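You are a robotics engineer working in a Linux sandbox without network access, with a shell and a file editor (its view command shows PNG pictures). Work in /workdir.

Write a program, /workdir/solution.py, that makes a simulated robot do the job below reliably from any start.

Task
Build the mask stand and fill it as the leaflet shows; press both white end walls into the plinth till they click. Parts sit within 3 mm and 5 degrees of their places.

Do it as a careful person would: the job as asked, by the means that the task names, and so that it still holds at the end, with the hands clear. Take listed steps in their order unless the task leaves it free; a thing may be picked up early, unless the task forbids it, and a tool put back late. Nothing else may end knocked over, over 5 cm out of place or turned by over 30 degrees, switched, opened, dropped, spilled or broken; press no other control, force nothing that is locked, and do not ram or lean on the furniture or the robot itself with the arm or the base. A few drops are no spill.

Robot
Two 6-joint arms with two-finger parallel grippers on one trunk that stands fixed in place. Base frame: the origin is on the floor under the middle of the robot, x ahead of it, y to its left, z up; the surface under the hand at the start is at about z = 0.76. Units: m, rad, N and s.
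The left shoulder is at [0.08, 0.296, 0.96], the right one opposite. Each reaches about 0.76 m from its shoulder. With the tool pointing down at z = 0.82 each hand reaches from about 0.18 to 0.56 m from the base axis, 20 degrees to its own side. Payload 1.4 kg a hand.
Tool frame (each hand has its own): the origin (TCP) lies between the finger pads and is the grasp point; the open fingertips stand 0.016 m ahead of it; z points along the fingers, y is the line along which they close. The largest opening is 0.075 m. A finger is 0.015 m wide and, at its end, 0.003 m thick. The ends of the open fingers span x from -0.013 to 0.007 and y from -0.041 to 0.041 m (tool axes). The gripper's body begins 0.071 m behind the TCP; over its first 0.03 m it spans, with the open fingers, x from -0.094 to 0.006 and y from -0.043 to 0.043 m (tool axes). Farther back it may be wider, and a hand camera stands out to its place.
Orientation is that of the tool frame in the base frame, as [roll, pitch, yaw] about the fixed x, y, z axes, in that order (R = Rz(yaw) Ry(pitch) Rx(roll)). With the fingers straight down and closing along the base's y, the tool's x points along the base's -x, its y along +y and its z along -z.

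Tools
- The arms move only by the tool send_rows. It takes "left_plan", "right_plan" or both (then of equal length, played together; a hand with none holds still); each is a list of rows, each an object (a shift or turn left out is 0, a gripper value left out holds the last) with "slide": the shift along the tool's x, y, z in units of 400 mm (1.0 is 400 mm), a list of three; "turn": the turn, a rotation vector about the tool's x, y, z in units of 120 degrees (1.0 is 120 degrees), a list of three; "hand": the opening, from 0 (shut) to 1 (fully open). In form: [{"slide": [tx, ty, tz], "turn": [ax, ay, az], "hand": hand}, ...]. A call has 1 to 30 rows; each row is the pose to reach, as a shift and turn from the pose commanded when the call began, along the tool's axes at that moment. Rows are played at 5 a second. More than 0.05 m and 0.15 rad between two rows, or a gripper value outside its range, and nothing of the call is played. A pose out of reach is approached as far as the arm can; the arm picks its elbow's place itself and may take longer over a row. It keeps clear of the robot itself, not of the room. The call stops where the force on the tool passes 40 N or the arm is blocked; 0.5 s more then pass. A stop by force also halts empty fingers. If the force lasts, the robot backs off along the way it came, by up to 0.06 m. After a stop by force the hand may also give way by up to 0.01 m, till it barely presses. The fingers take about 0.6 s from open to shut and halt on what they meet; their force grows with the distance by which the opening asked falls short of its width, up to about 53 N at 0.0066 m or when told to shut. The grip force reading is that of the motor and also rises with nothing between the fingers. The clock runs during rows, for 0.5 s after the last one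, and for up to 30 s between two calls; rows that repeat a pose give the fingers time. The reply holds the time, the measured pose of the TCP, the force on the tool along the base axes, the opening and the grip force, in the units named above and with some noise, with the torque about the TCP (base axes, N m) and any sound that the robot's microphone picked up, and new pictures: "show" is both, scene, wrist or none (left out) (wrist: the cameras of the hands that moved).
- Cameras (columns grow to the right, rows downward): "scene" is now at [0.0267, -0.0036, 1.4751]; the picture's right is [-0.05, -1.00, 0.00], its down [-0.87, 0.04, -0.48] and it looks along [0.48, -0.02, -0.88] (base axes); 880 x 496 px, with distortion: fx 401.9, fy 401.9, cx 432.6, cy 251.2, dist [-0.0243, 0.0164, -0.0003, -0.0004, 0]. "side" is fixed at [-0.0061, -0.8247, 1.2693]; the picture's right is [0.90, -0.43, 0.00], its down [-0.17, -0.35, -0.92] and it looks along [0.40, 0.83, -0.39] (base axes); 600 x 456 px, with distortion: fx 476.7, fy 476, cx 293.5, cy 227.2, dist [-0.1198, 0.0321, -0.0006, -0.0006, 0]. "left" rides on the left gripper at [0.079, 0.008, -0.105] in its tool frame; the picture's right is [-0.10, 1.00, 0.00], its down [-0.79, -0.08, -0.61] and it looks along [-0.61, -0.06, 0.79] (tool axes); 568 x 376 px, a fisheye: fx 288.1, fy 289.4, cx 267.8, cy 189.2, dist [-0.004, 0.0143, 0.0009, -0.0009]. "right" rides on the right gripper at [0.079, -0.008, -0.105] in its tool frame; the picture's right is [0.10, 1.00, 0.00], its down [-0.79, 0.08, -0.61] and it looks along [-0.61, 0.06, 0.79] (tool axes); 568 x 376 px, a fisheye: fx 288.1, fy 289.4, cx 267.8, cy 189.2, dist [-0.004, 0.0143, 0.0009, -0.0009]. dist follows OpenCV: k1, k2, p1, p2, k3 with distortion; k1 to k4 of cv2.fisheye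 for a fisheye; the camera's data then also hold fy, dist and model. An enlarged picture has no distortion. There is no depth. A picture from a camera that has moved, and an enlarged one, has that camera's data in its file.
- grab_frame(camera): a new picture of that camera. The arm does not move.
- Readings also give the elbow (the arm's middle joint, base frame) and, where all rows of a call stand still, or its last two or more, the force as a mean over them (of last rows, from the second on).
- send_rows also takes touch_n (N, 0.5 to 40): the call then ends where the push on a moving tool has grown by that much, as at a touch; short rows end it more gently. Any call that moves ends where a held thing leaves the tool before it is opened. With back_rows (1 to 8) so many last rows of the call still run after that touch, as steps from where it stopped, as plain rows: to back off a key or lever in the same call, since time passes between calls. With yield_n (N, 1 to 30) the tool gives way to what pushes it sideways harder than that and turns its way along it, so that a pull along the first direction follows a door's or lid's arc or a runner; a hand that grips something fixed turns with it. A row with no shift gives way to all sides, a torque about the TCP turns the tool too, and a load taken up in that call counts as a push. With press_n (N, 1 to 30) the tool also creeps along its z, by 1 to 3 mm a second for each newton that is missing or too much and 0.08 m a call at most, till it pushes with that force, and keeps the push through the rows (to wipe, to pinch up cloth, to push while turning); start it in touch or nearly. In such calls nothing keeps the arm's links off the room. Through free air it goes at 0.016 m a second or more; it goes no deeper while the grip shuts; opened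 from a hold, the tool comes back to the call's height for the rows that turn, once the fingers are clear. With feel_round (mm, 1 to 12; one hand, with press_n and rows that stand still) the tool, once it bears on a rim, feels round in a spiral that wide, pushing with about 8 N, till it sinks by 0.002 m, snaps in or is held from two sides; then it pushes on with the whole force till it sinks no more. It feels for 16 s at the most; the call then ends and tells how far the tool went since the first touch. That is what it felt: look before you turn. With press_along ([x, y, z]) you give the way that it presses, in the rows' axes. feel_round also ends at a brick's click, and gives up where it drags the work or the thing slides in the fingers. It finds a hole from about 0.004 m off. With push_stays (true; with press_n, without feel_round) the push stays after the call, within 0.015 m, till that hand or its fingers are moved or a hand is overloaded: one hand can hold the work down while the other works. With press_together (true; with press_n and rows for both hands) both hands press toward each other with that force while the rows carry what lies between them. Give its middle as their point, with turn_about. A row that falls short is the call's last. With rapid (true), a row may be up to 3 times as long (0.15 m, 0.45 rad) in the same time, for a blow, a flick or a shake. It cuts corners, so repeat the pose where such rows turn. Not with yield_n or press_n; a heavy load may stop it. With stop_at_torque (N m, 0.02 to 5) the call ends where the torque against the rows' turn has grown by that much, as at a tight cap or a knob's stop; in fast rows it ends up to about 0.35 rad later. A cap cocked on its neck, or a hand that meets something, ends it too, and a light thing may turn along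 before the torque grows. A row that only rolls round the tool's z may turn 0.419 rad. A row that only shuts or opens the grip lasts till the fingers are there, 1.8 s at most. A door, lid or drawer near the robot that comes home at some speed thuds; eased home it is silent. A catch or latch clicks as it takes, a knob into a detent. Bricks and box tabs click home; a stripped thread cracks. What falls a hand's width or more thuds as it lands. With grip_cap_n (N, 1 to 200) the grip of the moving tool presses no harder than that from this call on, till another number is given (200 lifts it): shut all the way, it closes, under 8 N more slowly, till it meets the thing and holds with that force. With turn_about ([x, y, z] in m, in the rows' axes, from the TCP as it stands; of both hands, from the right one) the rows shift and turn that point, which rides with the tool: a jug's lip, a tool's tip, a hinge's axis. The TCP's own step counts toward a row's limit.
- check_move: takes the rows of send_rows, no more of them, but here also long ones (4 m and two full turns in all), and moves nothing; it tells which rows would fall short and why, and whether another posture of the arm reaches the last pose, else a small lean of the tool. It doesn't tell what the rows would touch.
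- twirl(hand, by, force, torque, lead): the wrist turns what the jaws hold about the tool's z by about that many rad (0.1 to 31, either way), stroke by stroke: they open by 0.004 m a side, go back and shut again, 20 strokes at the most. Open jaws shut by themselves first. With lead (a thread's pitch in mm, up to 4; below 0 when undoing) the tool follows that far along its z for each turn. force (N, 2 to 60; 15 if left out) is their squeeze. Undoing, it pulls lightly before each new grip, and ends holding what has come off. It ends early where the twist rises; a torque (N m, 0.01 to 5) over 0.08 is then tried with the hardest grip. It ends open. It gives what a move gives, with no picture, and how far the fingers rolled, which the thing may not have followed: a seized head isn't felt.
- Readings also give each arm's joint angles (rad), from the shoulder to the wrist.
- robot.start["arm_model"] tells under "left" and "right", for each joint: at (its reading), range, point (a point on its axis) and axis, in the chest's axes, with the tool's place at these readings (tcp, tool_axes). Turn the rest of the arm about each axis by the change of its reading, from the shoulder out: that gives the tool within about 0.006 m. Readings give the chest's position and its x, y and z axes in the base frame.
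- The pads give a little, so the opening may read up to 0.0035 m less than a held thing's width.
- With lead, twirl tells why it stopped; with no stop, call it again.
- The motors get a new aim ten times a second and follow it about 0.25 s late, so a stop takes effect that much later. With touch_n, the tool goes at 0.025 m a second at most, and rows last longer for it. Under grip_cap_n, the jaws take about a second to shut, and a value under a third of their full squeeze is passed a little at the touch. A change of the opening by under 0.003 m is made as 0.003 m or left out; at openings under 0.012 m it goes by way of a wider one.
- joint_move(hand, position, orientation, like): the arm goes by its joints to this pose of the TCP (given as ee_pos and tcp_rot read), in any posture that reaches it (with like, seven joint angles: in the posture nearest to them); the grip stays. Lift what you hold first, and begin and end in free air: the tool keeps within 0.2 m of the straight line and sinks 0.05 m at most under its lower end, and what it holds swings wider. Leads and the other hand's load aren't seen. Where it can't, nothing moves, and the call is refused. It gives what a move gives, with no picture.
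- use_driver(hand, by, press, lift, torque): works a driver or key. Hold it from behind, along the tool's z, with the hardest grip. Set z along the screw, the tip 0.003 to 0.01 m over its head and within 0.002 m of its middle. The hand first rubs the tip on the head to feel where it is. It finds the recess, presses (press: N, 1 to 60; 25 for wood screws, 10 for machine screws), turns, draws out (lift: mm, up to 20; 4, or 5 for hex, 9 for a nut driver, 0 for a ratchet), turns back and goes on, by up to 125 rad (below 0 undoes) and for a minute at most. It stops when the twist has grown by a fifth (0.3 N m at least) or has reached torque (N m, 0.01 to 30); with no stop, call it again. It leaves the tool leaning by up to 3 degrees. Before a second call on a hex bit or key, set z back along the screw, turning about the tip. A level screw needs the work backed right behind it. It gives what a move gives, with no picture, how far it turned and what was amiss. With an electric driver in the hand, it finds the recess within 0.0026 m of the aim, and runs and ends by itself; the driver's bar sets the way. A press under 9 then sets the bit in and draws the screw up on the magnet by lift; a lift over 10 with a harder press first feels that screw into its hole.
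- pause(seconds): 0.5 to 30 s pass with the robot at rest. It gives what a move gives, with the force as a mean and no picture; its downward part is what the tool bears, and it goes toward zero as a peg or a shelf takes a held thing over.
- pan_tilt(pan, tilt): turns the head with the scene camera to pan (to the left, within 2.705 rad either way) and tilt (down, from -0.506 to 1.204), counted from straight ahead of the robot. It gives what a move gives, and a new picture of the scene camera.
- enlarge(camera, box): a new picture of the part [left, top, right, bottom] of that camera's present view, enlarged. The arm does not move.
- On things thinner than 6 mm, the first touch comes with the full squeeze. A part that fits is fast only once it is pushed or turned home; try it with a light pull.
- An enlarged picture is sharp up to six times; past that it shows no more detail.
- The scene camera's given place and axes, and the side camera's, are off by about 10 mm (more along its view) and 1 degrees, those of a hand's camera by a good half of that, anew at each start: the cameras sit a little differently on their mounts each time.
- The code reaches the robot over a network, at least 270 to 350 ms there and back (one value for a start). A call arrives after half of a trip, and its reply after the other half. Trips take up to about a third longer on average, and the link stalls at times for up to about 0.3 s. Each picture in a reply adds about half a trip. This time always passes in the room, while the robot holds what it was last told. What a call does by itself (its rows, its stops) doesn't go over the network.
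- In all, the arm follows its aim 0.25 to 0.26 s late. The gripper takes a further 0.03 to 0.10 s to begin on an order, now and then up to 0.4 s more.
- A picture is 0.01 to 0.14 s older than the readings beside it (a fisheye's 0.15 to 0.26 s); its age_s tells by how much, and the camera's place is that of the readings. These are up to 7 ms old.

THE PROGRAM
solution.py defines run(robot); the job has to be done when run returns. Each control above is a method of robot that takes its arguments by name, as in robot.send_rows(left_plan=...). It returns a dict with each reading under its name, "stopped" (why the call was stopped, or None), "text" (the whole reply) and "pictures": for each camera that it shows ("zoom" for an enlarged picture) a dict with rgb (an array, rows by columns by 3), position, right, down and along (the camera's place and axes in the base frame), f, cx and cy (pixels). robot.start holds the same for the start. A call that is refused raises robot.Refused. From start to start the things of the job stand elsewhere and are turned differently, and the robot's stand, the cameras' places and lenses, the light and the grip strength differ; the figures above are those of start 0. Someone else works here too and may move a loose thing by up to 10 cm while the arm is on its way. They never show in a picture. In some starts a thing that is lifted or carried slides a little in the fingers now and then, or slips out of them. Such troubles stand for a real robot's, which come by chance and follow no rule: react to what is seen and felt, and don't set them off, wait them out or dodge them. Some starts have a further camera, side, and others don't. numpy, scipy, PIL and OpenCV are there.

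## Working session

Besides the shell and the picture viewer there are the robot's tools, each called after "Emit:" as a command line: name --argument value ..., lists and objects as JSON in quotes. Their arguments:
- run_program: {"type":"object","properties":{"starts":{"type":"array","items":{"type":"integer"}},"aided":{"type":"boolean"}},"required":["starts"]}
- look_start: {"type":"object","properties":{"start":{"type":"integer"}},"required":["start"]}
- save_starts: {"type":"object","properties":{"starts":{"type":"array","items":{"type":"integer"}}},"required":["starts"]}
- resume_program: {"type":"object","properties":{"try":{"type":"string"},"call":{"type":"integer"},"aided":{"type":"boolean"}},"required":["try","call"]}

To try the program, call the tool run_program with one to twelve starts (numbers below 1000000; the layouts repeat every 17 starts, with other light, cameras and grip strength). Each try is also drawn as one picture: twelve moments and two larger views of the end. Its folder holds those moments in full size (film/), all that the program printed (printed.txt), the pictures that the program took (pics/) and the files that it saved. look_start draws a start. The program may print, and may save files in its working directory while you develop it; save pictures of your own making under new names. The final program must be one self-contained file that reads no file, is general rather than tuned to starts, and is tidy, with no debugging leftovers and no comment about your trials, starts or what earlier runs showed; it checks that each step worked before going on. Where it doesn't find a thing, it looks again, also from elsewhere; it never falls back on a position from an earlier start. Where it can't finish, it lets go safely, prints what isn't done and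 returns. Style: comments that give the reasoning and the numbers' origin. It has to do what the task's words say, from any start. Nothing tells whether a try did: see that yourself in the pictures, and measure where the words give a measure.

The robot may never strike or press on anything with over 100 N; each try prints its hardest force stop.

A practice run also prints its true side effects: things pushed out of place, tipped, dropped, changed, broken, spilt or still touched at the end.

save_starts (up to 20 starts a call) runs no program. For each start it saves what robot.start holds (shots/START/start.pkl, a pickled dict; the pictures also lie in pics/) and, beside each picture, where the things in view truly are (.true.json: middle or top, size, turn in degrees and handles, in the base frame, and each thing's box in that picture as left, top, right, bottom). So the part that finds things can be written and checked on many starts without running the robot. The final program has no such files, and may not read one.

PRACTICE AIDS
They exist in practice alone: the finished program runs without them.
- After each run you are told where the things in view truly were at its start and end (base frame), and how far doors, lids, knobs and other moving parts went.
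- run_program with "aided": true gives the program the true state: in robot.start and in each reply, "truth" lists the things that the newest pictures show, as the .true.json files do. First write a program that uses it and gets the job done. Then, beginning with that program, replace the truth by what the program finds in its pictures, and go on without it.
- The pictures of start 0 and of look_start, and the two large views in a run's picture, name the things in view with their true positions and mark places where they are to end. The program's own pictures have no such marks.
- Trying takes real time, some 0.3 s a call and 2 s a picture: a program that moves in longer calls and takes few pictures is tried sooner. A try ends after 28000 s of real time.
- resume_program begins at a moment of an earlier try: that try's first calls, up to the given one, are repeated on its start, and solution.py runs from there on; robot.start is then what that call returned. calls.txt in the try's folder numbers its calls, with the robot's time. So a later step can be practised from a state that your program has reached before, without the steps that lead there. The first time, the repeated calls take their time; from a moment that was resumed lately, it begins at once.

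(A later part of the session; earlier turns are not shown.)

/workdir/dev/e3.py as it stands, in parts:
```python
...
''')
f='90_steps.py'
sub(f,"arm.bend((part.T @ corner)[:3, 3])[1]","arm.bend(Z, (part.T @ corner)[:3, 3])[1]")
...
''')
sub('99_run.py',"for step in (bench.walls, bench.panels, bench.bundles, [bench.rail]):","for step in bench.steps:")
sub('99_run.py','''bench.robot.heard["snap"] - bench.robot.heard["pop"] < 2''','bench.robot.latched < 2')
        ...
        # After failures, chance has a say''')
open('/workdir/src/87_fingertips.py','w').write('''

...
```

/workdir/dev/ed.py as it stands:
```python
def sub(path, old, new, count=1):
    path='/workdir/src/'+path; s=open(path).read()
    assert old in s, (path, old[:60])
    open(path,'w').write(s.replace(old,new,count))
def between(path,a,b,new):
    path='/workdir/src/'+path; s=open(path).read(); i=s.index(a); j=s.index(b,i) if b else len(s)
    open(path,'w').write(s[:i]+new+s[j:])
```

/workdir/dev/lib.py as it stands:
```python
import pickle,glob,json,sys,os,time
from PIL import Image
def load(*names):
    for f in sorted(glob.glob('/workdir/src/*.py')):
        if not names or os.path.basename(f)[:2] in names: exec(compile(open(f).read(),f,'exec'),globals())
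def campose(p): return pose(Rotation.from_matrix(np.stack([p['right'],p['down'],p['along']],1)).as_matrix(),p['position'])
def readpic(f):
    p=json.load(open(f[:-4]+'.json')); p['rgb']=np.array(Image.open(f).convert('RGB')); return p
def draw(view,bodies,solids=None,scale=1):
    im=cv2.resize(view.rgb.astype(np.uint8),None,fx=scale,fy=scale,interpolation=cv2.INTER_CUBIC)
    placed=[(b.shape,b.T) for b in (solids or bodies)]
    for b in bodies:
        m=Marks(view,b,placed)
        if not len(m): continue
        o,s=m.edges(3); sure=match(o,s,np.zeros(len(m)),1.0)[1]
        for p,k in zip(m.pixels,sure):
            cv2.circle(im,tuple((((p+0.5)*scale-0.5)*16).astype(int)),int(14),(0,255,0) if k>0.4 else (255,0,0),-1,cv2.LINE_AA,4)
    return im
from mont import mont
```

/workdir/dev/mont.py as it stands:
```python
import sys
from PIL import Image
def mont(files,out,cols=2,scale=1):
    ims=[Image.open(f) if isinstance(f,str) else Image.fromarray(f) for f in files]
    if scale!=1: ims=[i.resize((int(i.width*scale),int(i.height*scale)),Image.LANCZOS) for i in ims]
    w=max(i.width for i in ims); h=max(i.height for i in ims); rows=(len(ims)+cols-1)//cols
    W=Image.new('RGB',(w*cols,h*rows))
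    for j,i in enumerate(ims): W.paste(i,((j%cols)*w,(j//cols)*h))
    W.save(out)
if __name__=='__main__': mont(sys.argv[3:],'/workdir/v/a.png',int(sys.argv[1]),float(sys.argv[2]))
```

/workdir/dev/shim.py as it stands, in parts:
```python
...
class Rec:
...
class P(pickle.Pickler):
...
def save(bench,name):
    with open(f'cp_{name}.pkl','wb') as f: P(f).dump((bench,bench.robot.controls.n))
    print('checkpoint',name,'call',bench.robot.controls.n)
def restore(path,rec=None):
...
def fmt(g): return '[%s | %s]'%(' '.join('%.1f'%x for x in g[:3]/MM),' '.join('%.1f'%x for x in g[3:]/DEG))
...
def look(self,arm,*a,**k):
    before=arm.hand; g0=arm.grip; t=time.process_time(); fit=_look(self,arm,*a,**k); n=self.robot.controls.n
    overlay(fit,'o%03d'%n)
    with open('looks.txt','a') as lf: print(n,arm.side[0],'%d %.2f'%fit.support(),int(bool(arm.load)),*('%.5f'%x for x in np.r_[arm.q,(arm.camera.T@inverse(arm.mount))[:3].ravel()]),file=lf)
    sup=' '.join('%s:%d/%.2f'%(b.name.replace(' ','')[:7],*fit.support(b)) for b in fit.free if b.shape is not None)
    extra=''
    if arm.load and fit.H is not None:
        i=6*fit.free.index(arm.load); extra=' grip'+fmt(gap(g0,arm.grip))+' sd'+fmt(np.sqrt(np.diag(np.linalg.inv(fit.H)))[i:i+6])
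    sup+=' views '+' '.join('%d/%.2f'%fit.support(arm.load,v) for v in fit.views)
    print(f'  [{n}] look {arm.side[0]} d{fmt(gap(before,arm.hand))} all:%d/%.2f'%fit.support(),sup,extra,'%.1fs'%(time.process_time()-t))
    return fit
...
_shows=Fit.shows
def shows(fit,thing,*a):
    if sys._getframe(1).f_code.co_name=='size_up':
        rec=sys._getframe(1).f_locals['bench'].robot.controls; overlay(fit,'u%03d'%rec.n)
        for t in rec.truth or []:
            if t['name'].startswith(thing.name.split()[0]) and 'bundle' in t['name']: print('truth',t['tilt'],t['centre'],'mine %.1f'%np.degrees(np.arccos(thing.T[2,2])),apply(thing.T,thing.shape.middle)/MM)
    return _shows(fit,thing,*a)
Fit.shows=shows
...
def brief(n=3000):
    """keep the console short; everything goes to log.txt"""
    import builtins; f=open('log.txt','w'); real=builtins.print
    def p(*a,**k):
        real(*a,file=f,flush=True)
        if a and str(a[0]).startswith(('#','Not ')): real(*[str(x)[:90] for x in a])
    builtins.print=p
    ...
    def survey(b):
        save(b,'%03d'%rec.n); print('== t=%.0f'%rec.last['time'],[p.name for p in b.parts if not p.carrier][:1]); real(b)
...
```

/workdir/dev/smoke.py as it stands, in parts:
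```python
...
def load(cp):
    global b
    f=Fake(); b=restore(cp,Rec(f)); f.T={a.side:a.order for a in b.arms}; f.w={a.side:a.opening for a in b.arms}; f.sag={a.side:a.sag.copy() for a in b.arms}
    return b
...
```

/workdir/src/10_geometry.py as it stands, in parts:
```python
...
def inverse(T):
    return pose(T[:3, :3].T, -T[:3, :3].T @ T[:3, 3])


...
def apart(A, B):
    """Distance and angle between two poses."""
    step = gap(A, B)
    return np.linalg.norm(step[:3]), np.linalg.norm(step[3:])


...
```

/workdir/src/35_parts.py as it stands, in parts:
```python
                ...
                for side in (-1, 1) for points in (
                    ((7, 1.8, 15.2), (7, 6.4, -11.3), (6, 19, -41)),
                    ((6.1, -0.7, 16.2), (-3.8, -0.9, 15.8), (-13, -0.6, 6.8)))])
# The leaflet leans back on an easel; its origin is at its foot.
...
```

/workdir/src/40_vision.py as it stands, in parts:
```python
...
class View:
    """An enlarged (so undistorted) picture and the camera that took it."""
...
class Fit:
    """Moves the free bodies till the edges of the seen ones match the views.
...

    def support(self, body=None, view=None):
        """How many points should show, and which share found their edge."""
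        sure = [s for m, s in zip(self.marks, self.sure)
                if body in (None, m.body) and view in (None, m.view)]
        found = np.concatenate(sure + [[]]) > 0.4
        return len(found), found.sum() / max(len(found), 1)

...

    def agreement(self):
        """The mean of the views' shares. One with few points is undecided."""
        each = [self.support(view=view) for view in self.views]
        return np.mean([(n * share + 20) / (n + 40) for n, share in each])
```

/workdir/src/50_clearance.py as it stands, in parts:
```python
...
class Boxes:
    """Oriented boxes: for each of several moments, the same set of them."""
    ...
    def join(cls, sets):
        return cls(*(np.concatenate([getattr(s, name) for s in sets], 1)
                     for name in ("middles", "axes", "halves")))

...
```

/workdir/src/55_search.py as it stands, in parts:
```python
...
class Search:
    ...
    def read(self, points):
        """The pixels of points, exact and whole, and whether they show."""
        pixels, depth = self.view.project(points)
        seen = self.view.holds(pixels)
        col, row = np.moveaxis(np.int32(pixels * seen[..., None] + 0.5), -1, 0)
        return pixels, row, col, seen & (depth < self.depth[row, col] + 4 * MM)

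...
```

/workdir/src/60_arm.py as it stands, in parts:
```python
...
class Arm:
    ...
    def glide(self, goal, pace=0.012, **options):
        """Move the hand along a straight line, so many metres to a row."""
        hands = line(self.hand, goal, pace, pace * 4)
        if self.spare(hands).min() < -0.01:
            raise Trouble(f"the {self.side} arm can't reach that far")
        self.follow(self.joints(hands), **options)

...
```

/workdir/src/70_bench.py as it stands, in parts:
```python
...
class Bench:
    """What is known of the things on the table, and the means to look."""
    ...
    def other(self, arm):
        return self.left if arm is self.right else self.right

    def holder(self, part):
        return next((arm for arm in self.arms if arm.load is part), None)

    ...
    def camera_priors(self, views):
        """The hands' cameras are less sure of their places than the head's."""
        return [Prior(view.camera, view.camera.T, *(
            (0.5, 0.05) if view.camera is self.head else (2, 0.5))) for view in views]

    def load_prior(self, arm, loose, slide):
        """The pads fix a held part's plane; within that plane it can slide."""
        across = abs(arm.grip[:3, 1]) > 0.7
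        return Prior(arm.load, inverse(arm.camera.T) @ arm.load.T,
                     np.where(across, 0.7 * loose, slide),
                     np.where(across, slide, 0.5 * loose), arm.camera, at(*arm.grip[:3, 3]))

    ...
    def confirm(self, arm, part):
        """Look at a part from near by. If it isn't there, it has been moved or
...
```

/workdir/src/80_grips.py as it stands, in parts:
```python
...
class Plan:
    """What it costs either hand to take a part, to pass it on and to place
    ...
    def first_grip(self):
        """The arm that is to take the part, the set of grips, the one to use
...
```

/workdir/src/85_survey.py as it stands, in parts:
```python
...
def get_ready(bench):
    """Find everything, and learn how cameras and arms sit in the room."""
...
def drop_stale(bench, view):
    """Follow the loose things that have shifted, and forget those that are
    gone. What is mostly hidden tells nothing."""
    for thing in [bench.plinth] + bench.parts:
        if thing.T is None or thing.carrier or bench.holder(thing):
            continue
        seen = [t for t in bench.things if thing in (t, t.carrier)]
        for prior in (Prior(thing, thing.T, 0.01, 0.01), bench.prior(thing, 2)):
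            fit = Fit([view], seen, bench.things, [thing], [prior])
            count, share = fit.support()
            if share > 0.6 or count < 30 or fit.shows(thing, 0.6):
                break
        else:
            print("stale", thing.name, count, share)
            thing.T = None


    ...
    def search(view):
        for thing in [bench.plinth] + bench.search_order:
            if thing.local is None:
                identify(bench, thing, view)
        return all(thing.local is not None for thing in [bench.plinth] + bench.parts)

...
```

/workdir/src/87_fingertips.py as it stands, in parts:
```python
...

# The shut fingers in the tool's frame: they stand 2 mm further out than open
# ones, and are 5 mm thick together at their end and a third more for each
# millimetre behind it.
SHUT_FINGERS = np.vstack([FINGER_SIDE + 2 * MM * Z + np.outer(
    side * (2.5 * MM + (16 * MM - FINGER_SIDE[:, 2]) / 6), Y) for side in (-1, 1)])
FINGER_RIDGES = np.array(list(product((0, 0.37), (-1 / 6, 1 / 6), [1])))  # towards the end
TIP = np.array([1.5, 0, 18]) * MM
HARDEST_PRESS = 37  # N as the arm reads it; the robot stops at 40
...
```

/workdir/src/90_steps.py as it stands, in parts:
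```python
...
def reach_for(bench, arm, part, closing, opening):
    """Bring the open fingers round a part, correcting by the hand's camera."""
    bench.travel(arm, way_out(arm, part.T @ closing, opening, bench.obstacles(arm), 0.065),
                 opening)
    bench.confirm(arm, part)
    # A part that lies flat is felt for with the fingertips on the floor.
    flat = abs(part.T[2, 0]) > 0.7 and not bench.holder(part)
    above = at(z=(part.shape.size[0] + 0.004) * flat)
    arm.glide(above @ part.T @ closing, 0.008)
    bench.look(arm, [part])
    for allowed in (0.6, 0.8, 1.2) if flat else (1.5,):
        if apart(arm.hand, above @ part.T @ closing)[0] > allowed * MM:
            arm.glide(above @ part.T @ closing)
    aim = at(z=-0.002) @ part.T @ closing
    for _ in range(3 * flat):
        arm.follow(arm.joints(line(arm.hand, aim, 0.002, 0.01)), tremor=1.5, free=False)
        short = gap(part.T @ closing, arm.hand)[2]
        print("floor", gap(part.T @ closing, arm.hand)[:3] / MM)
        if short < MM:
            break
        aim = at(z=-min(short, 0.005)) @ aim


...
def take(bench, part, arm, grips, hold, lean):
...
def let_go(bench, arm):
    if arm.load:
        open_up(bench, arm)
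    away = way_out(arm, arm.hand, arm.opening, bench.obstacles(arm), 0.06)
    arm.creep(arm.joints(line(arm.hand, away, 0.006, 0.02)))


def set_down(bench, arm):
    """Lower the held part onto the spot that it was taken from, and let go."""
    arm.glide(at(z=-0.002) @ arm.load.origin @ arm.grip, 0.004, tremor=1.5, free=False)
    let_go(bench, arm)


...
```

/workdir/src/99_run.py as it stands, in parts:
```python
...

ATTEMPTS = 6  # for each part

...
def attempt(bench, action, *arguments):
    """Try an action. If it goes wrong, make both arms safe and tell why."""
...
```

```bash
cd /workdir/dev; python3 - <<'EOF'
from ed import *
sub('35_parts.py','''                    ((7, 1.8, 15.2), (7, 6.4, -11.3), (6, 19, -41)),
                    ((6.1, -0.7, 16.2), (-3.8, -0.9, 15.8), (-13, -0.6, 6.8)))])''','''                    ((7, 2.8, 15.2), (7, 7.5, -12), (6, 20.4, -42.4)),
                    ((6.1, 0.2, 16.2), (-4.1, 0, 15.8), (-13.5, 0.3, 6.6)))])''')
sub('87_fingertips.py','''# The shut fingers in the tool's frame: they stand 2 mm further out than open
# ones, and are 5 mm thick together at their end and a third more for each
# millimetre behind it.
SHUT_FINGERS = np.vstack([FINGER_SIDE + 2 * MM * Z + np.outer(
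    side * (2.5 * MM + (16 * MM - FINGER_SIDE[:, 2]) / 6), Y) for side in (-1, 1)])''','''# The shut fingers in the tool's frame: they are 5.5 mm thick together at their
# end, and a third more for each millimetre behind it.
SHUT_FINGERS = np.vstack([FINGER_SIDE + np.outer(
    side * (2.75 * MM + (16 * MM - FINGER_SIDE[:, 2]) / 6), Y) for side in (-1, 1)])''')
sub('87_fingertips.py','TIP = np.array([1.5, 0, 18]) * MM','TIP = np.array([1.5, 0, 16]) * MM')
between('40_vision.py','    def support(self, body=None, view=None):','    def agreement(self):','''    def support(self, body=None, view=None, ends=False):
        """How many points should show, and which share found their edge. If
        asked, only those count whose edges run across the body's length."""
        sure = [s[m.body.shape.along[m.index, 1] == 0] if ends else s
                for m, s in zip(self.marks, self.sure)
                if body in (None, m.body) and view in (None, m.view)]
        found = np.concatenate(sure + [[]]) > 0.4
        return len(found), found.sum() / max(len(found), 1)

    def shows(self, body, least=0.5):
        """A part that has been slid along itself still matches most of its
        outline, so its ends are judged on their own."""
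        count, share = self.support(body)
        at_ends, matched = self.support(body, ends=True)
        return count >= 25 and share >= least and (at_ends < 12 or matched > 0.35)

''')
sub('85_survey.py','''            count, share = fit.support()
            if share > 0.6 or count < 30 or fit.shows(thing, 0.6):
                break''','''            count, share = fit.support()
            if count < 30 or fit.shows(thing, 0.6) or share > 0.6 and len(seen) > 1:
                break''')
between('90_steps.py','    # A part that lies flat is felt for','    aim = at(z=-0.002) @ part.T @ closing','''    # A part that lies flat is felt for with the fingertips on the floor. They
    # wait 4 mm over it and come along their own axis, so as not to land on it.
    flat = abs(part.T[2, 0]) > 0.7 and not bench.holder(part)
    hover = closing @ at(z=-(part.shape.size[0] + 0.004) / abs(closing[0, 2]) if flat else 0)
    arm.glide(part.T @ hover, 0.008)
    bench.confirm(arm, part)
    for allowed in (0.6, 0.8, 1.2) if flat else (1.5,):
        if apart(arm.hand, part.T @ hover)[0] > allowed * MM:
            arm.glide(part.T @ hover)
''')
sub('90_steps.py','''tremor=1.5, free=False)
    let_go(bench, arm)


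def hand_over''','''tremor=1.5, free=False)
    arm.load.T = arm.load.origin
    let_go(bench, arm)


def hand_over''')
sub('99_run.py','ATTEMPTS = 6','ATTEMPTS = 8')
s=open('shim.py').read()
s=s.replace("""    sup+=' views '""","""    sup+=' ends '+' '.join('%s:%d/%.2f'%(b.name.replace(' ','')[:7],*fit.support(b,ends=True)) for b in fit.free if b.shape is not None)
    sup+=' views '""")
s=s.replace("""    return _shows(fit,thing,*a)""","""    with open('shows.txt','a') as f: print(sys._getframe(1).f_code.co_name,thing.name.replace(' ','_'),'%d %.2f'%fit.support(thing),'%d %.2f'%fit.support(thing,ends=True),file=f)
    return _shows(fit,thing,*a)""")
open('shim.py','w').write(s)
EOF
grep -ln "d\*.pkl\|d%03d" t*.py | head; cat > t83.py <<'EOF'
import sys,glob,random; from shim import *
random.seed(1); fs=sorted(glob.glob('/workdir/runs/060_*/d*.pkl')); random.shuffle(fs); print(len(fs))
b=restore('/workdir/runs/060_start215/cp_616.pkl'); by={t.name:t for t in b.things+b.parts}
R={}
for f in fs[:220]:
    D=pickle.load(open(f,'rb'))
    for t in by.values():
        if t is not b.blocks: t.carrier=None; t.T=None
    for n,(T,c) in D['things'].items():
        if n!='blocks': by[n].T=T
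    arm=b.left if D['side']=='left' else b.right
    views=[]
    for k,v in enumerate(D['views']):
        cam=arm.camera if k==0 else b.head if k==1 else b.other(arm).camera; cam.T=v['T']
        V=View(dict(f=v['f'],cx=v['centre'][0]+.5,cy=v['centre'][1]+.5,rgb=cv2.imdecode(v['png'],1)),cam); V.blockers=Boxes(*v['b']); views.append(V)
    p=by[D['load']]; arm.load=p; arm.grip=D['grip']; arm.mount=D['mount']
    p.T=arm.camera.T@inverse(arm.grip@arm.mount)
    T0=p.T; cams=[v.camera.T for v in views]; row=[]
    for dy in (0,.03):
        for v,T in zip(views,cams): v.camera.T=T
        p.T=T0@at(y=dy)
        Fit(views,[p],b.things,[p],[b.load_prior(arm,1,3)],60)
        fit=Fit(views,b.things,b.things,[v.camera for v in views]+[p],b.camera_priors(views)+[b.load_prior(arm,1,1)])
        row+=[*fit.support(p),*fit.support(p,ends=True)]
    R.setdefault(p.name.split()[-1],[]).append(row); arm.load=None
for n,r in R.items():
    r=np.array(r); ok=r[r[:,1]>.6]; print(n,len(r),len(ok),'ends n',np.percentile(ok[:,2],[0,50]),'share',np.percentile(ok[:,3],[0,5,50]),'| moved: share',np.percentile(r[:,5],[5,50,95]),'ends',np.percentile(r[:,7],[5,50,80,95]))
EOF
time python3 t83.py
```

```text
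t81.py
676
panel 107 106 ends n [ 0. 66.] share [0.   0.   0.85] | moved: share [0.54 0.65 0.75] ends [0.   0.06 0.18 0.28]
wall 40 40 ends n [345.  622.5] share [0.7  0.75 0.85] | moved: share [0.2  0.29 0.48] ends [0.1  0.27 0.4  0.48]
bundle 57 57 ends n [ 58. 223.] share [0.54 0.71 0.84] | moved: share [0.4  0.5  0.58] ends [0.18 0.31 0.39 0.44]
rail 16 14 ends n [35.  63.5] share [0.66 0.7  0.85] | moved: share [0.54 0.76 0.82] ends [0.1  0.16 0.2  0.48]
real	4m30.625s
user	7m36.458s
sys	0m0.536s
```

```bash
cd /workdir/dev; cat >> t83.py <<'EOF'
pickle.dump(R,open('t83.pkl','wb'))
r=np.array(R['panel']); print(r[r[:,3]<.6])
EOF
sed -i 's/for f in fs\[:220\]:/for f in fs[:220]:\n    if "panel" not in pickle.load(open(f,"rb"))["load"]: continue/; s/for dy in (0,.03)/for dy in (0,)/; s/^for n,r in R.items():/for n,r in []:/' t83.py; sed -i 's/R.setdefault(p.name.split()\[-1\],\[\]).append(row)/R.setdefault(p.name.split()[-1],[]).append(row); row[3]<.6 and print(f,D["caller"],len(views),row)/' t83.py; time python3 t83.py | grep -v "^ *\[" | cut -c1-220
```

```text
676
/workdir/runs/060_start208/d313.pkl ['attempt', 'install', 'descend', 'look_at_stand'] 3 [189, np.float64(0.9206349206349206), 0, np.float64(0.0)]
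/workdir/runs/060_start216/d308.pkl ['attempt', 'install', 'descend', 'look_at_stand'] 3 [95, np.float64(0.9473684210526315), 0, np.float64(0.0)]
/workdir/runs/060_start205/d294.pkl ['attempt', 'install', 'descend', 'look_at_stand'] 3 [160, np.float64(0.9125), 0, np.float64(0.0)]
/workdir/runs/060_start215/d294.pkl ['attempt', 'install', 'descend', 'look_at_stand'] 3 [201, np.float64(0.9303482587064676), 0, np.float64(0.0)]
/workdir/runs/060_start210/d252.pkl ['attempt', 'install', 'descend', 'look_at_stand'] 3 [223, np.float64(0.9461883408071748), 0, np.float64(0.0)]
/workdir/runs/060_start203/d349.pkl ['attempt', 'install', 'descend', 'look_at_stand'] 3 [169, np.float64(0.8816568047337278), 0, np.float64(0.0)]
/workdir/runs/060_start205/d302.pkl ['attempt', 'install', 'descend', 'look_at_stand'] 3 [185, np.float64(0.8540540540540541), 11, np.float64(0.5454545454545454)]
/workdir/runs/060_start218/d226.pkl ['attempt', 'install', 'descend', 'look_at_stand'] 3 [255, np.float64(0.9254901960784314), 0, np.float64(0.0)]
/workdir/runs/060_start218/d289.pkl ['attempt', 'install', 'descend', 'look_at_stand'] 3 [81, np.float64(0.9012345679012346), 0, np.float64(0.0)]
/workdir/runs/060_start204/d307.pkl ['attempt', 'install', 'descend', 'look_at_stand'] 3 [187, np.float64(0.9197860962566845), 0, np.float64(0.0)]
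/workdir/runs/060_start214/d171.pkl ['attempt', 'install', 'descend', 'look_at_stand'] 3 [140, np.float64(0.9571428571428572), 0, np.float64(0.0)]
/workdir/runs/060_start219/d281.pkl ['get_hold', 'take', 'look_at_load', '<genexpr>'] 3 [376, np.float64(0.47606382978723405), 107, np.float64(0.5420560747663551)]
/workdir/runs/060_start210/d260.pkl ['attempt', 'install', 'descend', 'look_at_stand'] 3 [166, np.float64(0.9518072289156626), 0, np.float64(0.0)]
/workdir/runs/060_start214/d280.pkl ['attempt', 'install', 'descend', 'look_at_stand'] 3 [195, np.float64(0.9128205128205128), 0, np.float64(0.0)]
/workdir/runs/060_start210/d199.pkl ['attempt', 'install', 'descend', 'look_at_stand'] 3 [188, np.float64(0.8882978723404256), 2, np.float64(0.5)]
/workdir/runs/060_start219/d206.pkl ['attempt', 'install', 'descend', 'look_at_stand'] 3 [134, np.float64(0.9552238805970149), 0, np.float64(0.0)]
/workdir/runs/060_start208/d360.pkl ['attempt', 'install', 'descend', 'look_at_stand'] 3 [244, np.float64(0.9221311475409836), 0, np.float64(0.0)]
/workdir/runs/060_start215/d248.pkl ['attempt', 'install', 'descend', 'look_at_stand'] 3 [141, np.float64(0.9432624113475178), 0, np.float64(0.0)]
/workdir/runs/060_start218/d184.pkl ['attempt', 'install', 'descend', 'look_at_stand'] 3 [133, np.float64(0.9774436090225563), 0, np.float64(0.0)]
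/workdir/runs/060_start204/d311.pkl ['attempt', 'install', 'descend', 'look_at_stand'] 3 [109, np.float64(0.908256880733945), 0, np.float64(0.0)]
/workdir/runs/060_start205/d245.pkl ['attempt', 'install', 'descend', 'look_at_stand'] 3 [140, np.float64(0.95), 0, np.float64(0.0)]
/workdir/runs/060_start207/d370.pkl ['attempt', 'install', 'descend', 'look_at_stand'] 3 [86, np.float64(0.9418604651162791), 0, np.float64(0.0)]
/workdir/runs/060_start203/d206.pkl ['attempt', 'install', 'descend', 'look_at_stand'] 3 [233, np.float64(0.9527896995708155), 1, np.float64(0.0)]
/workdir/runs/060_start218/d180.pkl ['attempt', 'install', 'descend', 'look_at_stand'] 3 [197, np.float64(0.934010152284264), 0, np.float64(0.0)]
/workdir/runs/060_start219/d258.pkl ['attempt', 'install', 'descend', 'look_at_stand'] 3 [165, np.float64(0.9636363636363636), 0, np.float64(0.0)]
/workdir/runs/060_start212/d173.pkl ['attempt', 'install', 'descend', 'look_at_stand'] 3 [175, np.float64(0.8971428571428571), 1, np.float64(0.0)]
real	1m4.278s
user	1m50.484s
sys	0m0.333s
```

```bash
cd /workdir/dev; python3 - <<'EOF'
from ed import *
sub('40_vision.py','(at_ends < 12 or matched > 0.35)','(at_ends < 15 or matched > 0.4)')
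EOF
cat > x4.py <<'EOF'
import sys; sys.path.insert(0,'/workdir/dev')
import shim; from shim import *
def run(robot):
    brief(); rec=Rec(robot); b=Bench(rec); get_ready(b)
    r=b.rail
    def once(b,k):
        survey(b); save(b,'%03d'%rec.n)
        arm,grips,hold,lean=Plan(b,r,k).first_grip()
        print('hold',arm.side,hold[:3,3]/MM,(r.T@hold)[:3,2])
        take(b,r,arm,grips,hold,lean); print('held',fmt(gap(hold,arm.grip))); set_down(b,arm)
    for k in range(4):
        t=attempt(b,once,k); print('#',k,t)
        for a in b.arms:
            if a.load: attempt(b,set_down,a)
EOF
cp x4.py ../solution.py; python3 -c "import shim"
```

```text
(no output)
```

Emit:
run_program --starts '[1915,1932,1916,1907,1912,1920]' --aided true

```text
start 1915: the program crashed; ended at 331 s after 93 calls; force stops 0; side effects: ms rail on the floor; picture: runs/064_start1915/film.png
truly, at the start (base frame, m): green panel middle [0.4, 0.167, 0.794], turned -90.0 degrees; orange panel middle [0.455, 0.167, 0.8], turned -90.0 degrees; blue panel middle [0.51, 0.167, 0.806], turned -90.0 degrees; yellow mask bundle middle [0.576, 0.219, 0.813], turned 97.0 degrees; blue mask bundle middle [0.637, 0.165, 0.817], turned -90.0 degrees; header rail middle [0.697, -0.185, 0.773], turned 106.0 degrees; grooved end wall middle [0.455, -0.26, 0.836], turned -90.0 degrees; grooved end wall middle [0.455, -0.345, 0.836], turned -90.0 degrees; mask stand plinth middle [0.475, -0.08, 0.782], turned -90.0 degrees; grey parts board middle [0.515, -0.07, 0.773], turned -90.0 degrees; wet wipe pack middle [0.434, 0.438, 0.785], turned -40.0 degrees; travel wipe sachet middle [0.453, 0.488, 0.815], turned -78.0 degrees
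truly, at the end (base frame, m): green panel middle [0.4, 0.167, 0.794], turned -90.0 degrees; orange panel middle [0.455, 0.167, 0.8], turned -90.0 degrees; blue panel middle [0.51, 0.167, 0.806], turned -90.0 degrees; yellow mask bundle middle [0.576, 0.219, 0.813], turned 97.0 degrees; blue mask bundle middle [0.637, 0.165, 0.817], turned -90.0 degrees; header rail middle [0.104, -0.548, 0.006], turned -42.0 degrees; grooved end wall middle [0.455, -0.26, 0.836], turned -90.0 degrees; grooved end wall middle [0.455, -0.345, 0.836], turned -90.0 degrees; travel wipe sachet middle [0.453, 0.488, 0.815], turned -78.0 degrees; wet wipe pack middle [0.434, 0.438, 0.785], turned -40.0 degrees; wet wipe pack middle [0.514, 0.509, 0.785], turned -37.0 degrees; travel wipe sachet middle [0.383, 0.616, 0.766], turned -126.0 degrees; wet wipe pack middle [0.602, 0.459, 0.836], turned -7.0 degrees; travel wipe sachet middle [0.403, 0.647, 0.778], turned -114.0 degrees; wet wipe pack middle [0.597, 0.598, 0.834], turned -165.0 degrees; wet wipe pack middle [0.564, 0.606, 0.785], turned -33.0 degrees
truly, parts that move: kitchen scale tare button slides from 0 (shut) to 2 (open) mm: -0 at the start, -0 to -0 on the way, -0 at the end
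# 0 None
# 1 None
# 2 the right arm can't reach that far

start 1932: the program ran to its end; ended at 373 s after 113 calls; force stops 0; side effects: none; picture: runs/064_start1932/film.png
truly, at the start (base frame, m): green panel middle [0.4, 0.168, 0.794], turned -90.0 degrees; orange panel middle [0.455, 0.168, 0.8], turned -90.0 degrees; blue panel middle [0.51, 0.168, 0.806], turned -90.0 degrees; yellow mask bundle middle [0.576, 0.219, 0.813], turned 97.0 degrees; blue mask bundle middle [0.637, 0.165, 0.817], turned -90.0 degrees; header rail middle [0.698, -0.184, 0.773], turned 106.0 degrees; grooved end wall middle [0.455, -0.26, 0.836], turned -90.0 degrees; grooved end wall middle [0.455, -0.345, 0.836], turned -90.0 degrees; mask stand plinth middle [0.475, -0.08, 0.782], turned -90.0 degrees; wet wipe pack middle [0.434, 0.438, 0.785], turned -40.0 degrees; grey parts board middle [0.515, -0.07, 0.773], turned -90.0 degrees; travel wipe sachet middle [0.453, 0.488, 0.815], turned -78.0 degrees
truly, at the end (base frame, m): green panel middle [0.4, 0.168, 0.794], turned -90.0 degrees; orange panel middle [0.455, 0.168, 0.8], turned -90.0 degrees; blue panel middle [0.51, 0.168, 0.806], turned -90.0 degrees; yellow mask bundle middle [0.576, 0.219, 0.813], turned 97.0 degrees; blue mask bundle middle [0.637, 0.165, 0.817], turned -90.0 degrees; header rail middle [0.703, -0.183, 0.772], turned 99.0 degrees; grooved end wall middle [0.455, -0.26, 0.836], turned -90.0 degrees; grooved end wall middle [0.455, -0.345, 0.836], turned -90.0 degrees; mask stand leaflet middle [0.847, -0.133, 0.893], turned -88.0 degrees; travel wipe sachet middle [0.453, 0.488, 0.815], turned -78.0 degrees; wet wipe pack middle [0.434, 0.438, 0.785], turned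 -40.0 degrees; kitchen scale middle [0.74, -0.55, 0.769], turned -90.0 degrees; wet wipe pack middle [0.514, 0.509, 0.785], turned -37.0 degrees; grey parts board middle [0.515, -0.07, 0.773], turned -90.0 degrees; travel wipe sachet middle [0.383, 0.616, 0.766], turned -126.0 degrees; mask stand plinth middle [0.475, -0.08, 0.782], turned -90.0 degrees
truly, parts that move: kitchen scale tare button slides from 0 (shut) to 2 (open) mm: -0 at the start, -0 to -0 on the way, -0 at the end
# 0 the header rail can't be seen in the hand
# 1 None
# 2 None
# 3 None

start 1916: the program ran to its end; ended at 357 s after 109 calls; force stops 0; side effects: none; picture: runs/064_start1916/film.png
truly, at the start (base frame, m): green panel middle [0.3, 0.217, 0.794], turned -90.0 degrees; orange panel middle [0.355, 0.217, 0.8], turned -90.0 degrees; blue panel middle [0.41, 0.217, 0.806], turned -90.0 degrees; yellow mask bundle middle [0.612, 0.021, 0.784], turned -91.0 degrees; blue mask bundle middle [0.499, 0.218, 0.817], turned -111.0 degrees; header rail middle [0.607, -0.221, 0.766], turned 85.0 degrees; grooved end wall middle [0.355, -0.21, 0.836], turned -90.0 degrees; grooved end wall middle [0.355, -0.295, 0.836], turned -90.0 degrees; mask stand plinth middle [0.375, -0.03, 0.782], turned -90.0 degrees; travel wipe sachet middle [0.353, 0.538, 0.815], turned -78.0 degrees; wet wipe pack middle [0.334, 0.488, 0.785], turned -40.0 degrees; grey parts board middle [0.415, -0.02, 0.773], turned -90.0 degrees; wet wipe pack middle [0.414, 0.559, 0.785], turned -37.0 degrees; travel wipe sachet middle [0.283, 0.666, 0.766], turned -126.0 degrees; travel wipe sachet middle [0.303, 0.697, 0.778], turned -114.0 degrees; wet wipe pack middle [0.502, 0.509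, 0.836], turned -7.0 degrees
truly, at the end (base frame, m): green panel middle [0.3, 0.217, 0.794], turned -90.0 degrees; orange panel middle [0.355, 0.217, 0.8], turned -90.0 degrees; blue panel middle [0.41, 0.217, 0.806], turned -90.0 degrees; yellow mask bundle middle [0.613, 0.022, 0.78], turned -91.0 degrees; blue mask bundle middle [0.499, 0.218, 0.817], turned -111.0 degrees; header rail middle [0.622, -0.217, 0.766], turned 86.0 degrees; grooved end wall middle [0.355, -0.21, 0.836], turned -90.0 degrees; grooved end wall middle [0.355, -0.295, 0.836], turned -90.0 degrees; kitchen scale middle [0.64, -0.5, 0.769], turned -90.0 degrees; travel wipe sachet middle [0.353, 0.538, 0.815], turned -78.0 degrees; kitchen scale tare button middle [0.554, -0.555, 0.779], slid to -0.0 (shut 0.0, open 0.002); wet wipe pack middle [0.502, 0.509, 0.836], turned -7.0 degrees; wet wipe pack middle [0.334, 0.488, 0.785], turned -40.0 degrees; wet wipe pack middle [0.414, 0.559, 0.785], turned -37.0 degrees; wet wipe pack middle [0.592, 0.565, 0.876], turned -88.0 degrees; wet wipe pack middle [0.497, 0.648, 0.834], turned -165.0 degrees
truly, parts that move: kitchen scale tare button slides from 0 (shut) to 2 (open) mm: -0 at the start, -0 to -0 on the way, -0 at the end
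# 0 the header rail slid in the fingers
# 1 the header rail is not where it was
# 2 None
# 3 None

start 1907: the program ran to its end; ended at 383 s after 115 calls; force stops 0; side effects: none; picture: runs/064_start1907/film.png
truly, at the start (base frame, m): green panel middle [0.3, 0.267, 0.794], turned -90.0 degrees; orange panel middle [0.355, 0.267, 0.8], turned -90.0 degrees; blue panel middle [0.41, 0.267, 0.806], turned -90.0 degrees; yellow mask bundle middle [0.495, 0.056, 0.813], turned 75.0 degrees; blue mask bundle middle [0.558, 0.324, 0.817], turned -98.0 degrees; header rail middle [0.606, -0.063, 0.766], turned 85.0 degrees; grooved end wall middle [0.355, -0.16, 0.836], turned -90.0 degrees; grooved end wall middle [0.355, -0.245, 0.836], turned -90.0 degrees; mask stand plinth middle [0.375, 0.02, 0.782], turned -90.0 degrees; grey parts board middle [0.415, 0.03, 0.773], turned -90.0 degrees; wet wipe pack middle [0.334, 0.538, 0.785], turned -40.0 degrees; travel wipe sachet middle [0.353, 0.588, 0.815], turned -78.0 degrees; wet wipe pack middle [0.502, 0.559, 0.836], turned -7.0 degrees; wet wipe pack middle [0.414, 0.609, 0.785], turned -37.0 degrees
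truly, at the end (base frame, m): green panel middle [0.3, 0.267, 0.794], turned -90.0 degrees; orange panel middle [0.355, 0.267, 0.8], turned -90.0 degrees; blue panel middle [0.41, 0.267, 0.806], turned -90.0 degrees; yellow mask bundle middle [0.495, 0.056, 0.813], turned 75.0 degrees; blue mask bundle middle [0.558, 0.324, 0.817], turned -98.0 degrees; header rail middle [0.616, -0.068, 0.766], turned 86.0 degrees; grooved end wall middle [0.355, -0.16, 0.836], turned -90.0 degrees; grooved end wall middle [0.355, -0.245, 0.836], turned -90.0 degrees; mask stand leaflet middle [0.744, -0.016, 0.893], turned -93.0 degrees; travel wipe sachet middle [0.353, 0.588, 0.815], turned -78.0 degrees; wet wipe pack middle [0.334, 0.538, 0.785], turned -40.0 degrees; wet wipe pack middle [0.502, 0.559, 0.836], turned -7.0 degrees; grey parts board middle [0.415, 0.03, 0.773], turned -90.0 degrees; wet wipe pack middle [0.414, 0.609, 0.785], turned -37.0 degrees; kitchen scale middle [0.64, -0.45, 0.769], turned -90.0 degrees; mask stand plinth middle [0.375, 0.02, 0.782], turned -90.0 degrees
truly, parts that move: kitchen scale tare button slides from 0 (shut) to 2 (open) mm: -0 at the start, -0 to -0 on the way, -0 at the end
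# 0 None
# 1 None
# 2 None
# 3 None

start 1912: the program ran to its end; ended at 383 s after 112 calls; force stops 0; side effects: none; picture: runs/064_start1912/film.png
truly, at the start (base frame, m): green panel middle [0.35, 0.167, 0.794], turned -90.0 degrees; orange panel middle [0.405, 0.167, 0.8], turned -90.0 degrees; blue panel middle [0.46, 0.167, 0.806], turned -90.0 degrees; yellow mask bundle middle [0.54, 0.211, 0.813], turned -91.0 degrees; blue mask bundle middle [0.609, 0.068, 0.817], turned -106.0 degrees; header rail middle [0.653, -0.268, 0.766], turned 87.0 degrees; grooved end wall middle [0.405, -0.26, 0.836], turned -90.0 degrees; grooved end wall middle [0.405, -0.345, 0.836], turned -90.0 degrees; mask stand plinth middle [0.425, -0.08, 0.782], turned -90.0 degrees; travel wipe sachet middle [0.403, 0.488, 0.815], turned -78.0 degrees; wet wipe pack middle [0.384, 0.438, 0.785], turned -40.0 degrees; grey parts board middle [0.465, -0.07, 0.773], turned -90.0 degrees; travel wipe sachet middle [0.333, 0.616, 0.766], turned -126.0 degrees; wet wipe pack middle [0.464, 0.509, 0.785], turned -37.0 degrees; travel wipe sachet middle [0.353, 0.647, 0.778], turned -114.0 degrees; wet wipe pack middle [0.552, 0.459, 0.836], turned -7.0 degrees
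truly, at the end (base frame, m): green panel middle [0.35, 0.167, 0.794], turned -90.0 degrees; orange panel middle [0.405, 0.167, 0.8], turned -90.0 degrees; blue panel middle [0.46, 0.167, 0.806], turned -90.0 degrees; yellow mask bundle middle [0.54, 0.211, 0.813], turned -91.0 degrees; blue mask bundle middle [0.609, 0.068, 0.817], turned -106.0 degrees; header rail middle [0.664, -0.271, 0.766], turned 82.0 degrees; grooved end wall middle [0.405, -0.26, 0.836], turned -90.0 degrees; grooved end wall middle [0.405, -0.345, 0.836], turned -90.0 degrees; grey parts board middle [0.465, -0.07, 0.773], turned -90.0 degrees; mask stand leaflet middle [0.825, -0.136, 0.893], turned -91.0 degrees; mask stand plinth middle [0.425, -0.08, 0.782], turned -90.0 degrees; travel wipe sachet middle [0.403, 0.488, 0.815], turned -78.0 degrees; wet wipe pack middle [0.384, 0.438, 0.785], turned -40.0 degrees; wet wipe pack middle [0.464, 0.509, 0.785], turned -37.0 degrees; wet wipe pack middle [0.552, 0.459, 0.836], turned -7.0 degrees; travel wipe sachet middle [0.333, 0.616, 0.766], turned -126.0 degrees
truly, parts that move: kitchen scale tare button slides from 0 (shut) to 2 (open) mm: -0 at the start, -0 to -0 on the way, -0 at the end
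# 0 None
# 1 None
# 2 None
# 3 None

start 1920: the program ran to its end; ended at 372 s after 108 calls; force stops 0; side effects: none; picture: runs/064_start1920/film.png
truly, at the start (base frame, m): green panel middle [0.25, 0.317, 0.794], turned -90.0 degrees; orange panel middle [0.305, 0.317, 0.8], turned -90.0 degrees; blue panel middle [0.36, 0.317, 0.806], turned -90.0 degrees; yellow mask bundle middle [0.423, 0.315, 0.813], turned -90.0 degrees; blue mask bundle middle [0.589, 0.372, 0.782], turned -114.0 degrees; header rail middle [0.562, -0.152, 0.766], turned 82.0 degrees; grooved end wall middle [0.305, -0.11, 0.836], turned -90.0 degrees; grooved end wall middle [0.305, -0.195, 0.836], turned -90.0 degrees; mask stand plinth middle [0.325, 0.07, 0.782], turned -90.0 degrees; grey parts board middle [0.365, 0.08, 0.773], turned -90.0 degrees; wet wipe pack middle [0.284, 0.588, 0.785], turned -40.0 degrees; travel wipe sachet middle [0.303, 0.638, 0.815], turned -78.0 degrees; wet wipe pack middle [0.452, 0.609, 0.836], turned -7.0 degrees; wet wipe pack middle [0.364, 0.659, 0.785], turned -37.0 degrees; wet wipe pack middle [0.558, 0.562, 0.785], turned -4.0 degrees; wet wipe pack middle [0.542, 0.665, 0.876], turned -87.0 degrees
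truly, at the end (base frame, m): green panel middle [0.25, 0.317, 0.794], turned -90.0 degrees; orange panel middle [0.305, 0.317, 0.8], turned -90.0 degrees; blue panel middle [0.36, 0.317, 0.806], turned -90.0 degrees; yellow mask bundle middle [0.423, 0.315, 0.813], turned -90.0 degrees; blue mask bundle middle [0.589, 0.372, 0.782], turned -114.0 degrees; header rail middle [0.561, -0.149, 0.766], turned 81.0 degrees; grooved end wall middle [0.305, -0.11, 0.836], turned -90.0 degrees; grooved end wall middle [0.305, -0.195, 0.836], turned -90.0 degrees; kitchen scale middle [0.59, -0.4, 0.769], turned -90.0 degrees; kitchen scale tare button middle [0.504, -0.455, 0.779], slid to -0.0 (shut 0.0, open 0.002); wet wipe pack middle [0.452, 0.609, 0.836], turned -7.0 degrees; mask stand leaflet middle [0.706, 0.032, 0.893], turned -93.0 degrees; travel wipe sachet middle [0.303, 0.638, 0.815], turned -78.0 degrees; wet wipe pack middle [0.284, 0.588, 0.785], turned -40.0 degrees; wet wipe pack middle [0.364, 0.659, 0.785], turned -37.0 degrees; wet wipe pack middle [0.542, 0.665, 0.876], turned -87.0 degrees
truly, parts that move: kitchen scale tare button slides from 0 (shut) to 2 (open) mm: -0 at the start, -0 to -0 on the way, -0 at the end
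# 0 the right arm can't reach that far
# 1 None
# 2 None
# 3 the header rail can't be seen in the hand
```

```bash
cd /workdir/runs; for r in 064_*; do echo "--- $r"; grep -E "^hold|^floor|^held|^trouble|grip\[|stopped|thud" $r/log.txt | python3 -c "
import sys,re
o=''
for l in sys.stdin:
    l=' '.join(l.split())
    if 'grip[' in l: l='L'+re.search(r'headerr:(\S+)',l).group(1)+' e'+re.search(r'ends headerr:(\S+)',l).group(1)
    o+=('\n' if l.startswith('hold') else ' ')+l.replace('floor ','F').replace('header rail ','')
print(o)" | cut -c1-330; done; ls 064_start1915; tail -5 064_start1915/printed.txt
```

```text
--- 064_start1907

hold right [ -12.41 -111.8 -4. ] [ 0.48 -0.06 -0.88] F[6.9 1.34 9.6 ] F[9.52 1.38 7.99] F[8.51 0.53 2.33] L577/0.91 e120/0.77 held [-0.8 1.2 -4.1 | 2.8 -2.2 0.5]
hold right [ -12.45 -111.8 -4.01] [ 0.44 -0.05 -0.9 ] F[4.81 0.63 3.03] F[7.24 1.05 3.32] F[8.33 0.62 3.11] L585/0.90 e125/0.74 held [-1.2 0.7 -2.4 | 1.6 -1.9 0.3]
hold right [ -12.46 -111.8 -3.84] [ 0.36 -0.04 -0.93] F[ 1.8 -0.01 1.99] F[ 1.69 -0.5 1.79] F[ 4.99 -0.59 1.84] L575/0.90 e118/0.75 held [-0.4 0.2 -1.8 | 1.9 -1.5 0.4]
hold right [ -12.45 -111.8 -4.01] [ 0.44 -0.05 -0.9 ] F[1.77 0.8 1.44] F[ 3.55 -0.54 1.21] F[3.78 0.54 1.52] L588/0.92 e128/0.80 held [-0.9 0.8 -4.7 | 1.4 -4.8 0.2]
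--- 064_start1912

hold right [-12.06 111.8 -4.48] [ 0.6 -0.06 -0.8 ] F[ 3.49 -0.06 6.39] F[4.7 0.33 1.32] F[5.98 0.2 0.85] L160/0.94 e11/0.73 held [-0.2 0.9 -3.2 | 1.1 -1.2 -1.0]
hold right [-12.18 111.8 -4.29] [ 0.56 -0.07 -0.82] F[ 1.43 -0.15 5.9 ] F[ 5.01 -0.63 -1.35] L260/0.93 e22/0.77 held [2.9 0.3 -2.8 | -1.0 -1.4 -0.6]
hold right [-11.76 111.8 -4.76] [ 0.64 -0.09 -0.77] F[3.11 0.42 6.18] F[ 1.93 0.8 -1.88] L228/0.93 e29/0.86 held [3.6 -0.3 -5.3 | -2.1 -0.5 -0.9]
hold right [-12.06 111.8 -4.48] [ 0.59 -0.09 -0.8 ] F[3.92 0.69 8.06] F[ 3.81 -0.2 2.95] F[7.9 0.61 2.81] L152/0.98 e9/0.89 held [-1.2 0.1 -7.4 | -1.9 -1.0 -0.4]
--- 064_start1915

hold right [-10.91 111.8 -5.57] [ 0.62 0.21 -0.75] F[3.02 0.43 3.03] F[ 2.41 0.13 -0.27] L208/0.82 e41/0.51 held [1.9 -0.0 -2.6 | -0.3 -1.2 -0.7]
hold right [ -10.37 -111.8 -6.07] [ 0.68 0.18 -0.71] F[ 0.33 -0.55 0.5 ] L464/0.89 e94/0.79 held [0.5 1.5 -2.6 | -0.5 1.5 0.2]
hold right [ -10.07 -111.8 -6.3 ] [ 0.7 0.2 -0.69] F[1.18 0.03 1.99] F[ 2.27 -0.55 -0.6 ] L513/0.88 e114/0.70 held [-5.0 0.9 -1.9 | -1.1 6.6 1.9] trouble the right arm can't reach that far trouble the right arm can't reach that far
hold right [-12.46 -39.45 22. ] [ 0.36 -0.55 -0.75] [90] heard: thud, thud
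--- 064_start1916

hold right [-12.36 111.8 -4.2 ] [ 0.5 -0.05 -0.86] F[ 7.03 1.57 10.26] F[7.95 1.95 9.15] F[12.07 3.11 10.18] L378/0.78 e93/0.41 trouble the slid in the fingers
hold right [-12.41 111.8 -4. ] [ 0.48 -0.05 -0.88] trouble the is not where it was
hold right [ -12.45 -111.8 -4.01] [ 0.44 -0.04 -0.9 ] F[2.97 0.74 2.75] F[5.95 0.55 2.52] F[ 6.04 -0.15 2.22] L618/0.84 e120/0.38 L640/0.91 e134/0.71 held [-1.2 1.6 -3.2 | 2.5 -1.4 0.0]
hold right [ -12.43 -111.8 -3.91] [ 0.35 -0.03 -0.94] F[ 1.63 -0.42 1.16] F[ 4.44 -0.1 1.23] F[4.34 0.8 0.92] L623/0.85 e117/0.47 held [0.2 0.9 0.0 | -0.0 -1.0 0.9]
--- 064_start1920

hold right [-11.24 -28.23 22. ] [ 0.01 0.07 -1. ] trouble the right arm can't reach that far
hold right [-11.13 -15.85 22. ] [ 0.06 0.44 -0.9 ] F[2.06 1.28 2.46] F[2.11 2.02 2.28] F[3.15 2.57 2.22] L656/0.88 e120/0.74 held [-3.3 1.7 0.0 | 0.4 -0.3 0.7]
hold right [-11.13 -15.85 22. ] [ 0.06 0.44 -0.9 ] F[1.88 1.4 4.05] F[2.1 0.99 3.62] F[3.09 2.05 3.61] L655/0.94 e118/0.85 held [-4.3 0.5 0.1 | 0.7 0.1 0.5]
hold right [-12.06 -21.87 22. ] [ 0.08 0.59 -0.81] F[1.17 1.78 0.66] L704/0.56 e188/0.28 L737/0.52 e197/0.26 trouble the can't be seen in the hand
--- 064_start1932

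hold right [-10.91 111.8 -5.57] [ 0.62 0.2 -0.76] F[4.35 2.35 7.69] F[ 3.43 2.55 -0.82] L232/0.54 e66/0.21 L154/0.78 e33/0.30 trouble the can't be seen in the hand
hold right [ -10.65 -111.8 -5.83] [ 0.65 0.12 -0.75] F[-0.51 0.98 -0.35] L546/0.85 e101/0.77 held [1.6 1.9 -6.6 | 2.7 1.1 0.4]
hold right [ -10.65 -111.8 -5.83] [ 0.63 0.13 -0.77] F[-0.99 0.5 -2.79] L507/0.88 e90/0.72 held [4.3 1.9 -6.7 | 2.4 1.5 0.2]
hold right [ -10.37 -111.8 -6.07] [ 0.67 0.13 -0.73] F[-0.37 -0.29 0.84] L474/0.91 e74/0.65 held [-0.2 1.6 -5.4 | 1.4 1.2 0.5]
calls.txt
cp_019.pkl
cp_041.pkl
cp_062.pkl
cp_089.pkl
d035.pkl
d056.pkl
d080.pkl
d093.pkl
film
film.png
log.txt
looks.txt
o012.jpg
o017.jpg
o023.jpg
o026.jpg
o035.jpg
o045.jpg
o048.jpg
o056.jpg
o066.jpg
o069.jpg
o080.jpg
pics
printed.txt
shows.txt
solution.py
trace.txt
# 0 None
# 1 None
# 2 the right arm can't reach that far
```

```bash
cd /workdir/runs; grep -h "grip\[" 064_start1932/log.txt | head -2 | cut -c1-260;  grep -h "grip\[" 064_start1920/log.txt | tail -2| cut -c1-260; grep -h "grip\[" 064_start1916/log.txt | cut -c1-260; a=$(grep -h "grip\[" 064_start1932/log.txt | head -2 | tail -1 | sed 's/ *\[\([0-9]*\)\].*/\1/'); b=$(grep -h "grip\[" 064_start1920/log.txt | tail -1 | sed 's/ *\[\([0-9]*\)\].*/\1/'); c=$(grep -h "grip\[" 064_start1916/log.txt | tail -1 | sed 's/ *\[\([0-9]*\)\].*/\1/'); cd ..; python3 dev/mont.py 1 0.62 runs/064_start1932/o$(printf %03d $a).jpg runs/064_start1920/o$(printf %03d $b).jpg runs/064_start1916/o$(printf %03d $c).jpg
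```

```text
  [36] look r d[-3.7 -1.9 -4.8 | -0.3 0.6 -0.1] all:620/0.75 headerr:232/0.54 ends headerr:66/0.21 views 143/0.80 24/0.08 65/0.12  grip[1.3 -0.3 -5.2 | 1.0 -0.6 0.0] sd[0.5 0.9 0.4 | 0.2 0.4 0.3] 1.3s
  [39] look r d[0.1 0.1 0.2 | 0.0 0.0 0.0] all:565/0.83 headerr:154/0.78 ends headerr:33/0.30 views 131/0.89 0/0.00 23/0.17  grip[0.1 1.1 -2.8 | 1.8 0.4 -0.8] sd[1.8 1.7 0.8 | 0.3 0.4 0.6] 1.2s
  [99] look r d[0.9 -0.7 4.7 | -0.6 -0.4 -0.3] all:1398/0.60 headerr:704/0.56 ends headerr:188/0.28 views 155/0.50 340/0.84 209/0.14  grip[-12.1 1.5 -5.0 | 0.8 0.4 -1.0] sd[0.1 0.1 0.1 | 0.1 0.1 0.1] 2.7s
  [102] look r d[0.1 -1.0 1.3 | 0.0 -0.5 0.2] all:1435/0.59 headerr:737/0.52 ends headerr:197/0.26 views 164/0.49 355/0.69 218/0.27  grip[0.0 -0.8 1.6 | 0.1 3.0 -0.4] sd[0.1 0.1 0.1 | 0.1 0.2 0.1] 2.8s
  [37] look r d[-4.6 -1.2 3.5 | 1.0 -1.2 1.4] all:1014/0.80 headerr:378/0.78 ends headerr:93/0.41 views 153/0.93 55/0.87 170/0.62  grip[0.8 -0.7 -10.2 | -2.9 -0.5 1.2] sd[0.2 0.2 0.1 | 0.1 0.2 0.1] 2.2s
  [80] look r d[-0.1 -1.2 -0.2 | -0.4 0.2 -0.1] all:1362/0.79 headerr:618/0.84 ends headerr:120/0.38 views 143/0.85 281/0.96 194/0.64  grip[1.7 1.5 -8.4 | 1.7 0.0 0.7] sd[0.2 0.1 0.2 | 0.1 0.1 0.1] 2.4s
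  [83] look r d[-0.2 -0.1 0.2 | 0.3 -0.2 0.2] all:1354/0.81 headerr:640/0.91 ends headerr:134/0.71 views 142/0.87 287/0.95 211/0.86  grip[-0.8 0.2 -0.9 | 0.8 0.0 -0.6] sd[0.1 0.1 0.1 | 0.0 0.1 0.1] 2.4s
  [106] look r d[-0.7 0.3 -0.6 | 0.0 -0.0 0.4] all:1387/0.79 headerr:623/0.85 ends headerr:117/0.47 views 140/0.83 286/0.98 197/0.67  grip[1.1 0.9 -4.2 | -0.0 0.0 0.9] sd[0.2 0.1 0.2 | 0.1 0.1 0.1] 2.2s
```

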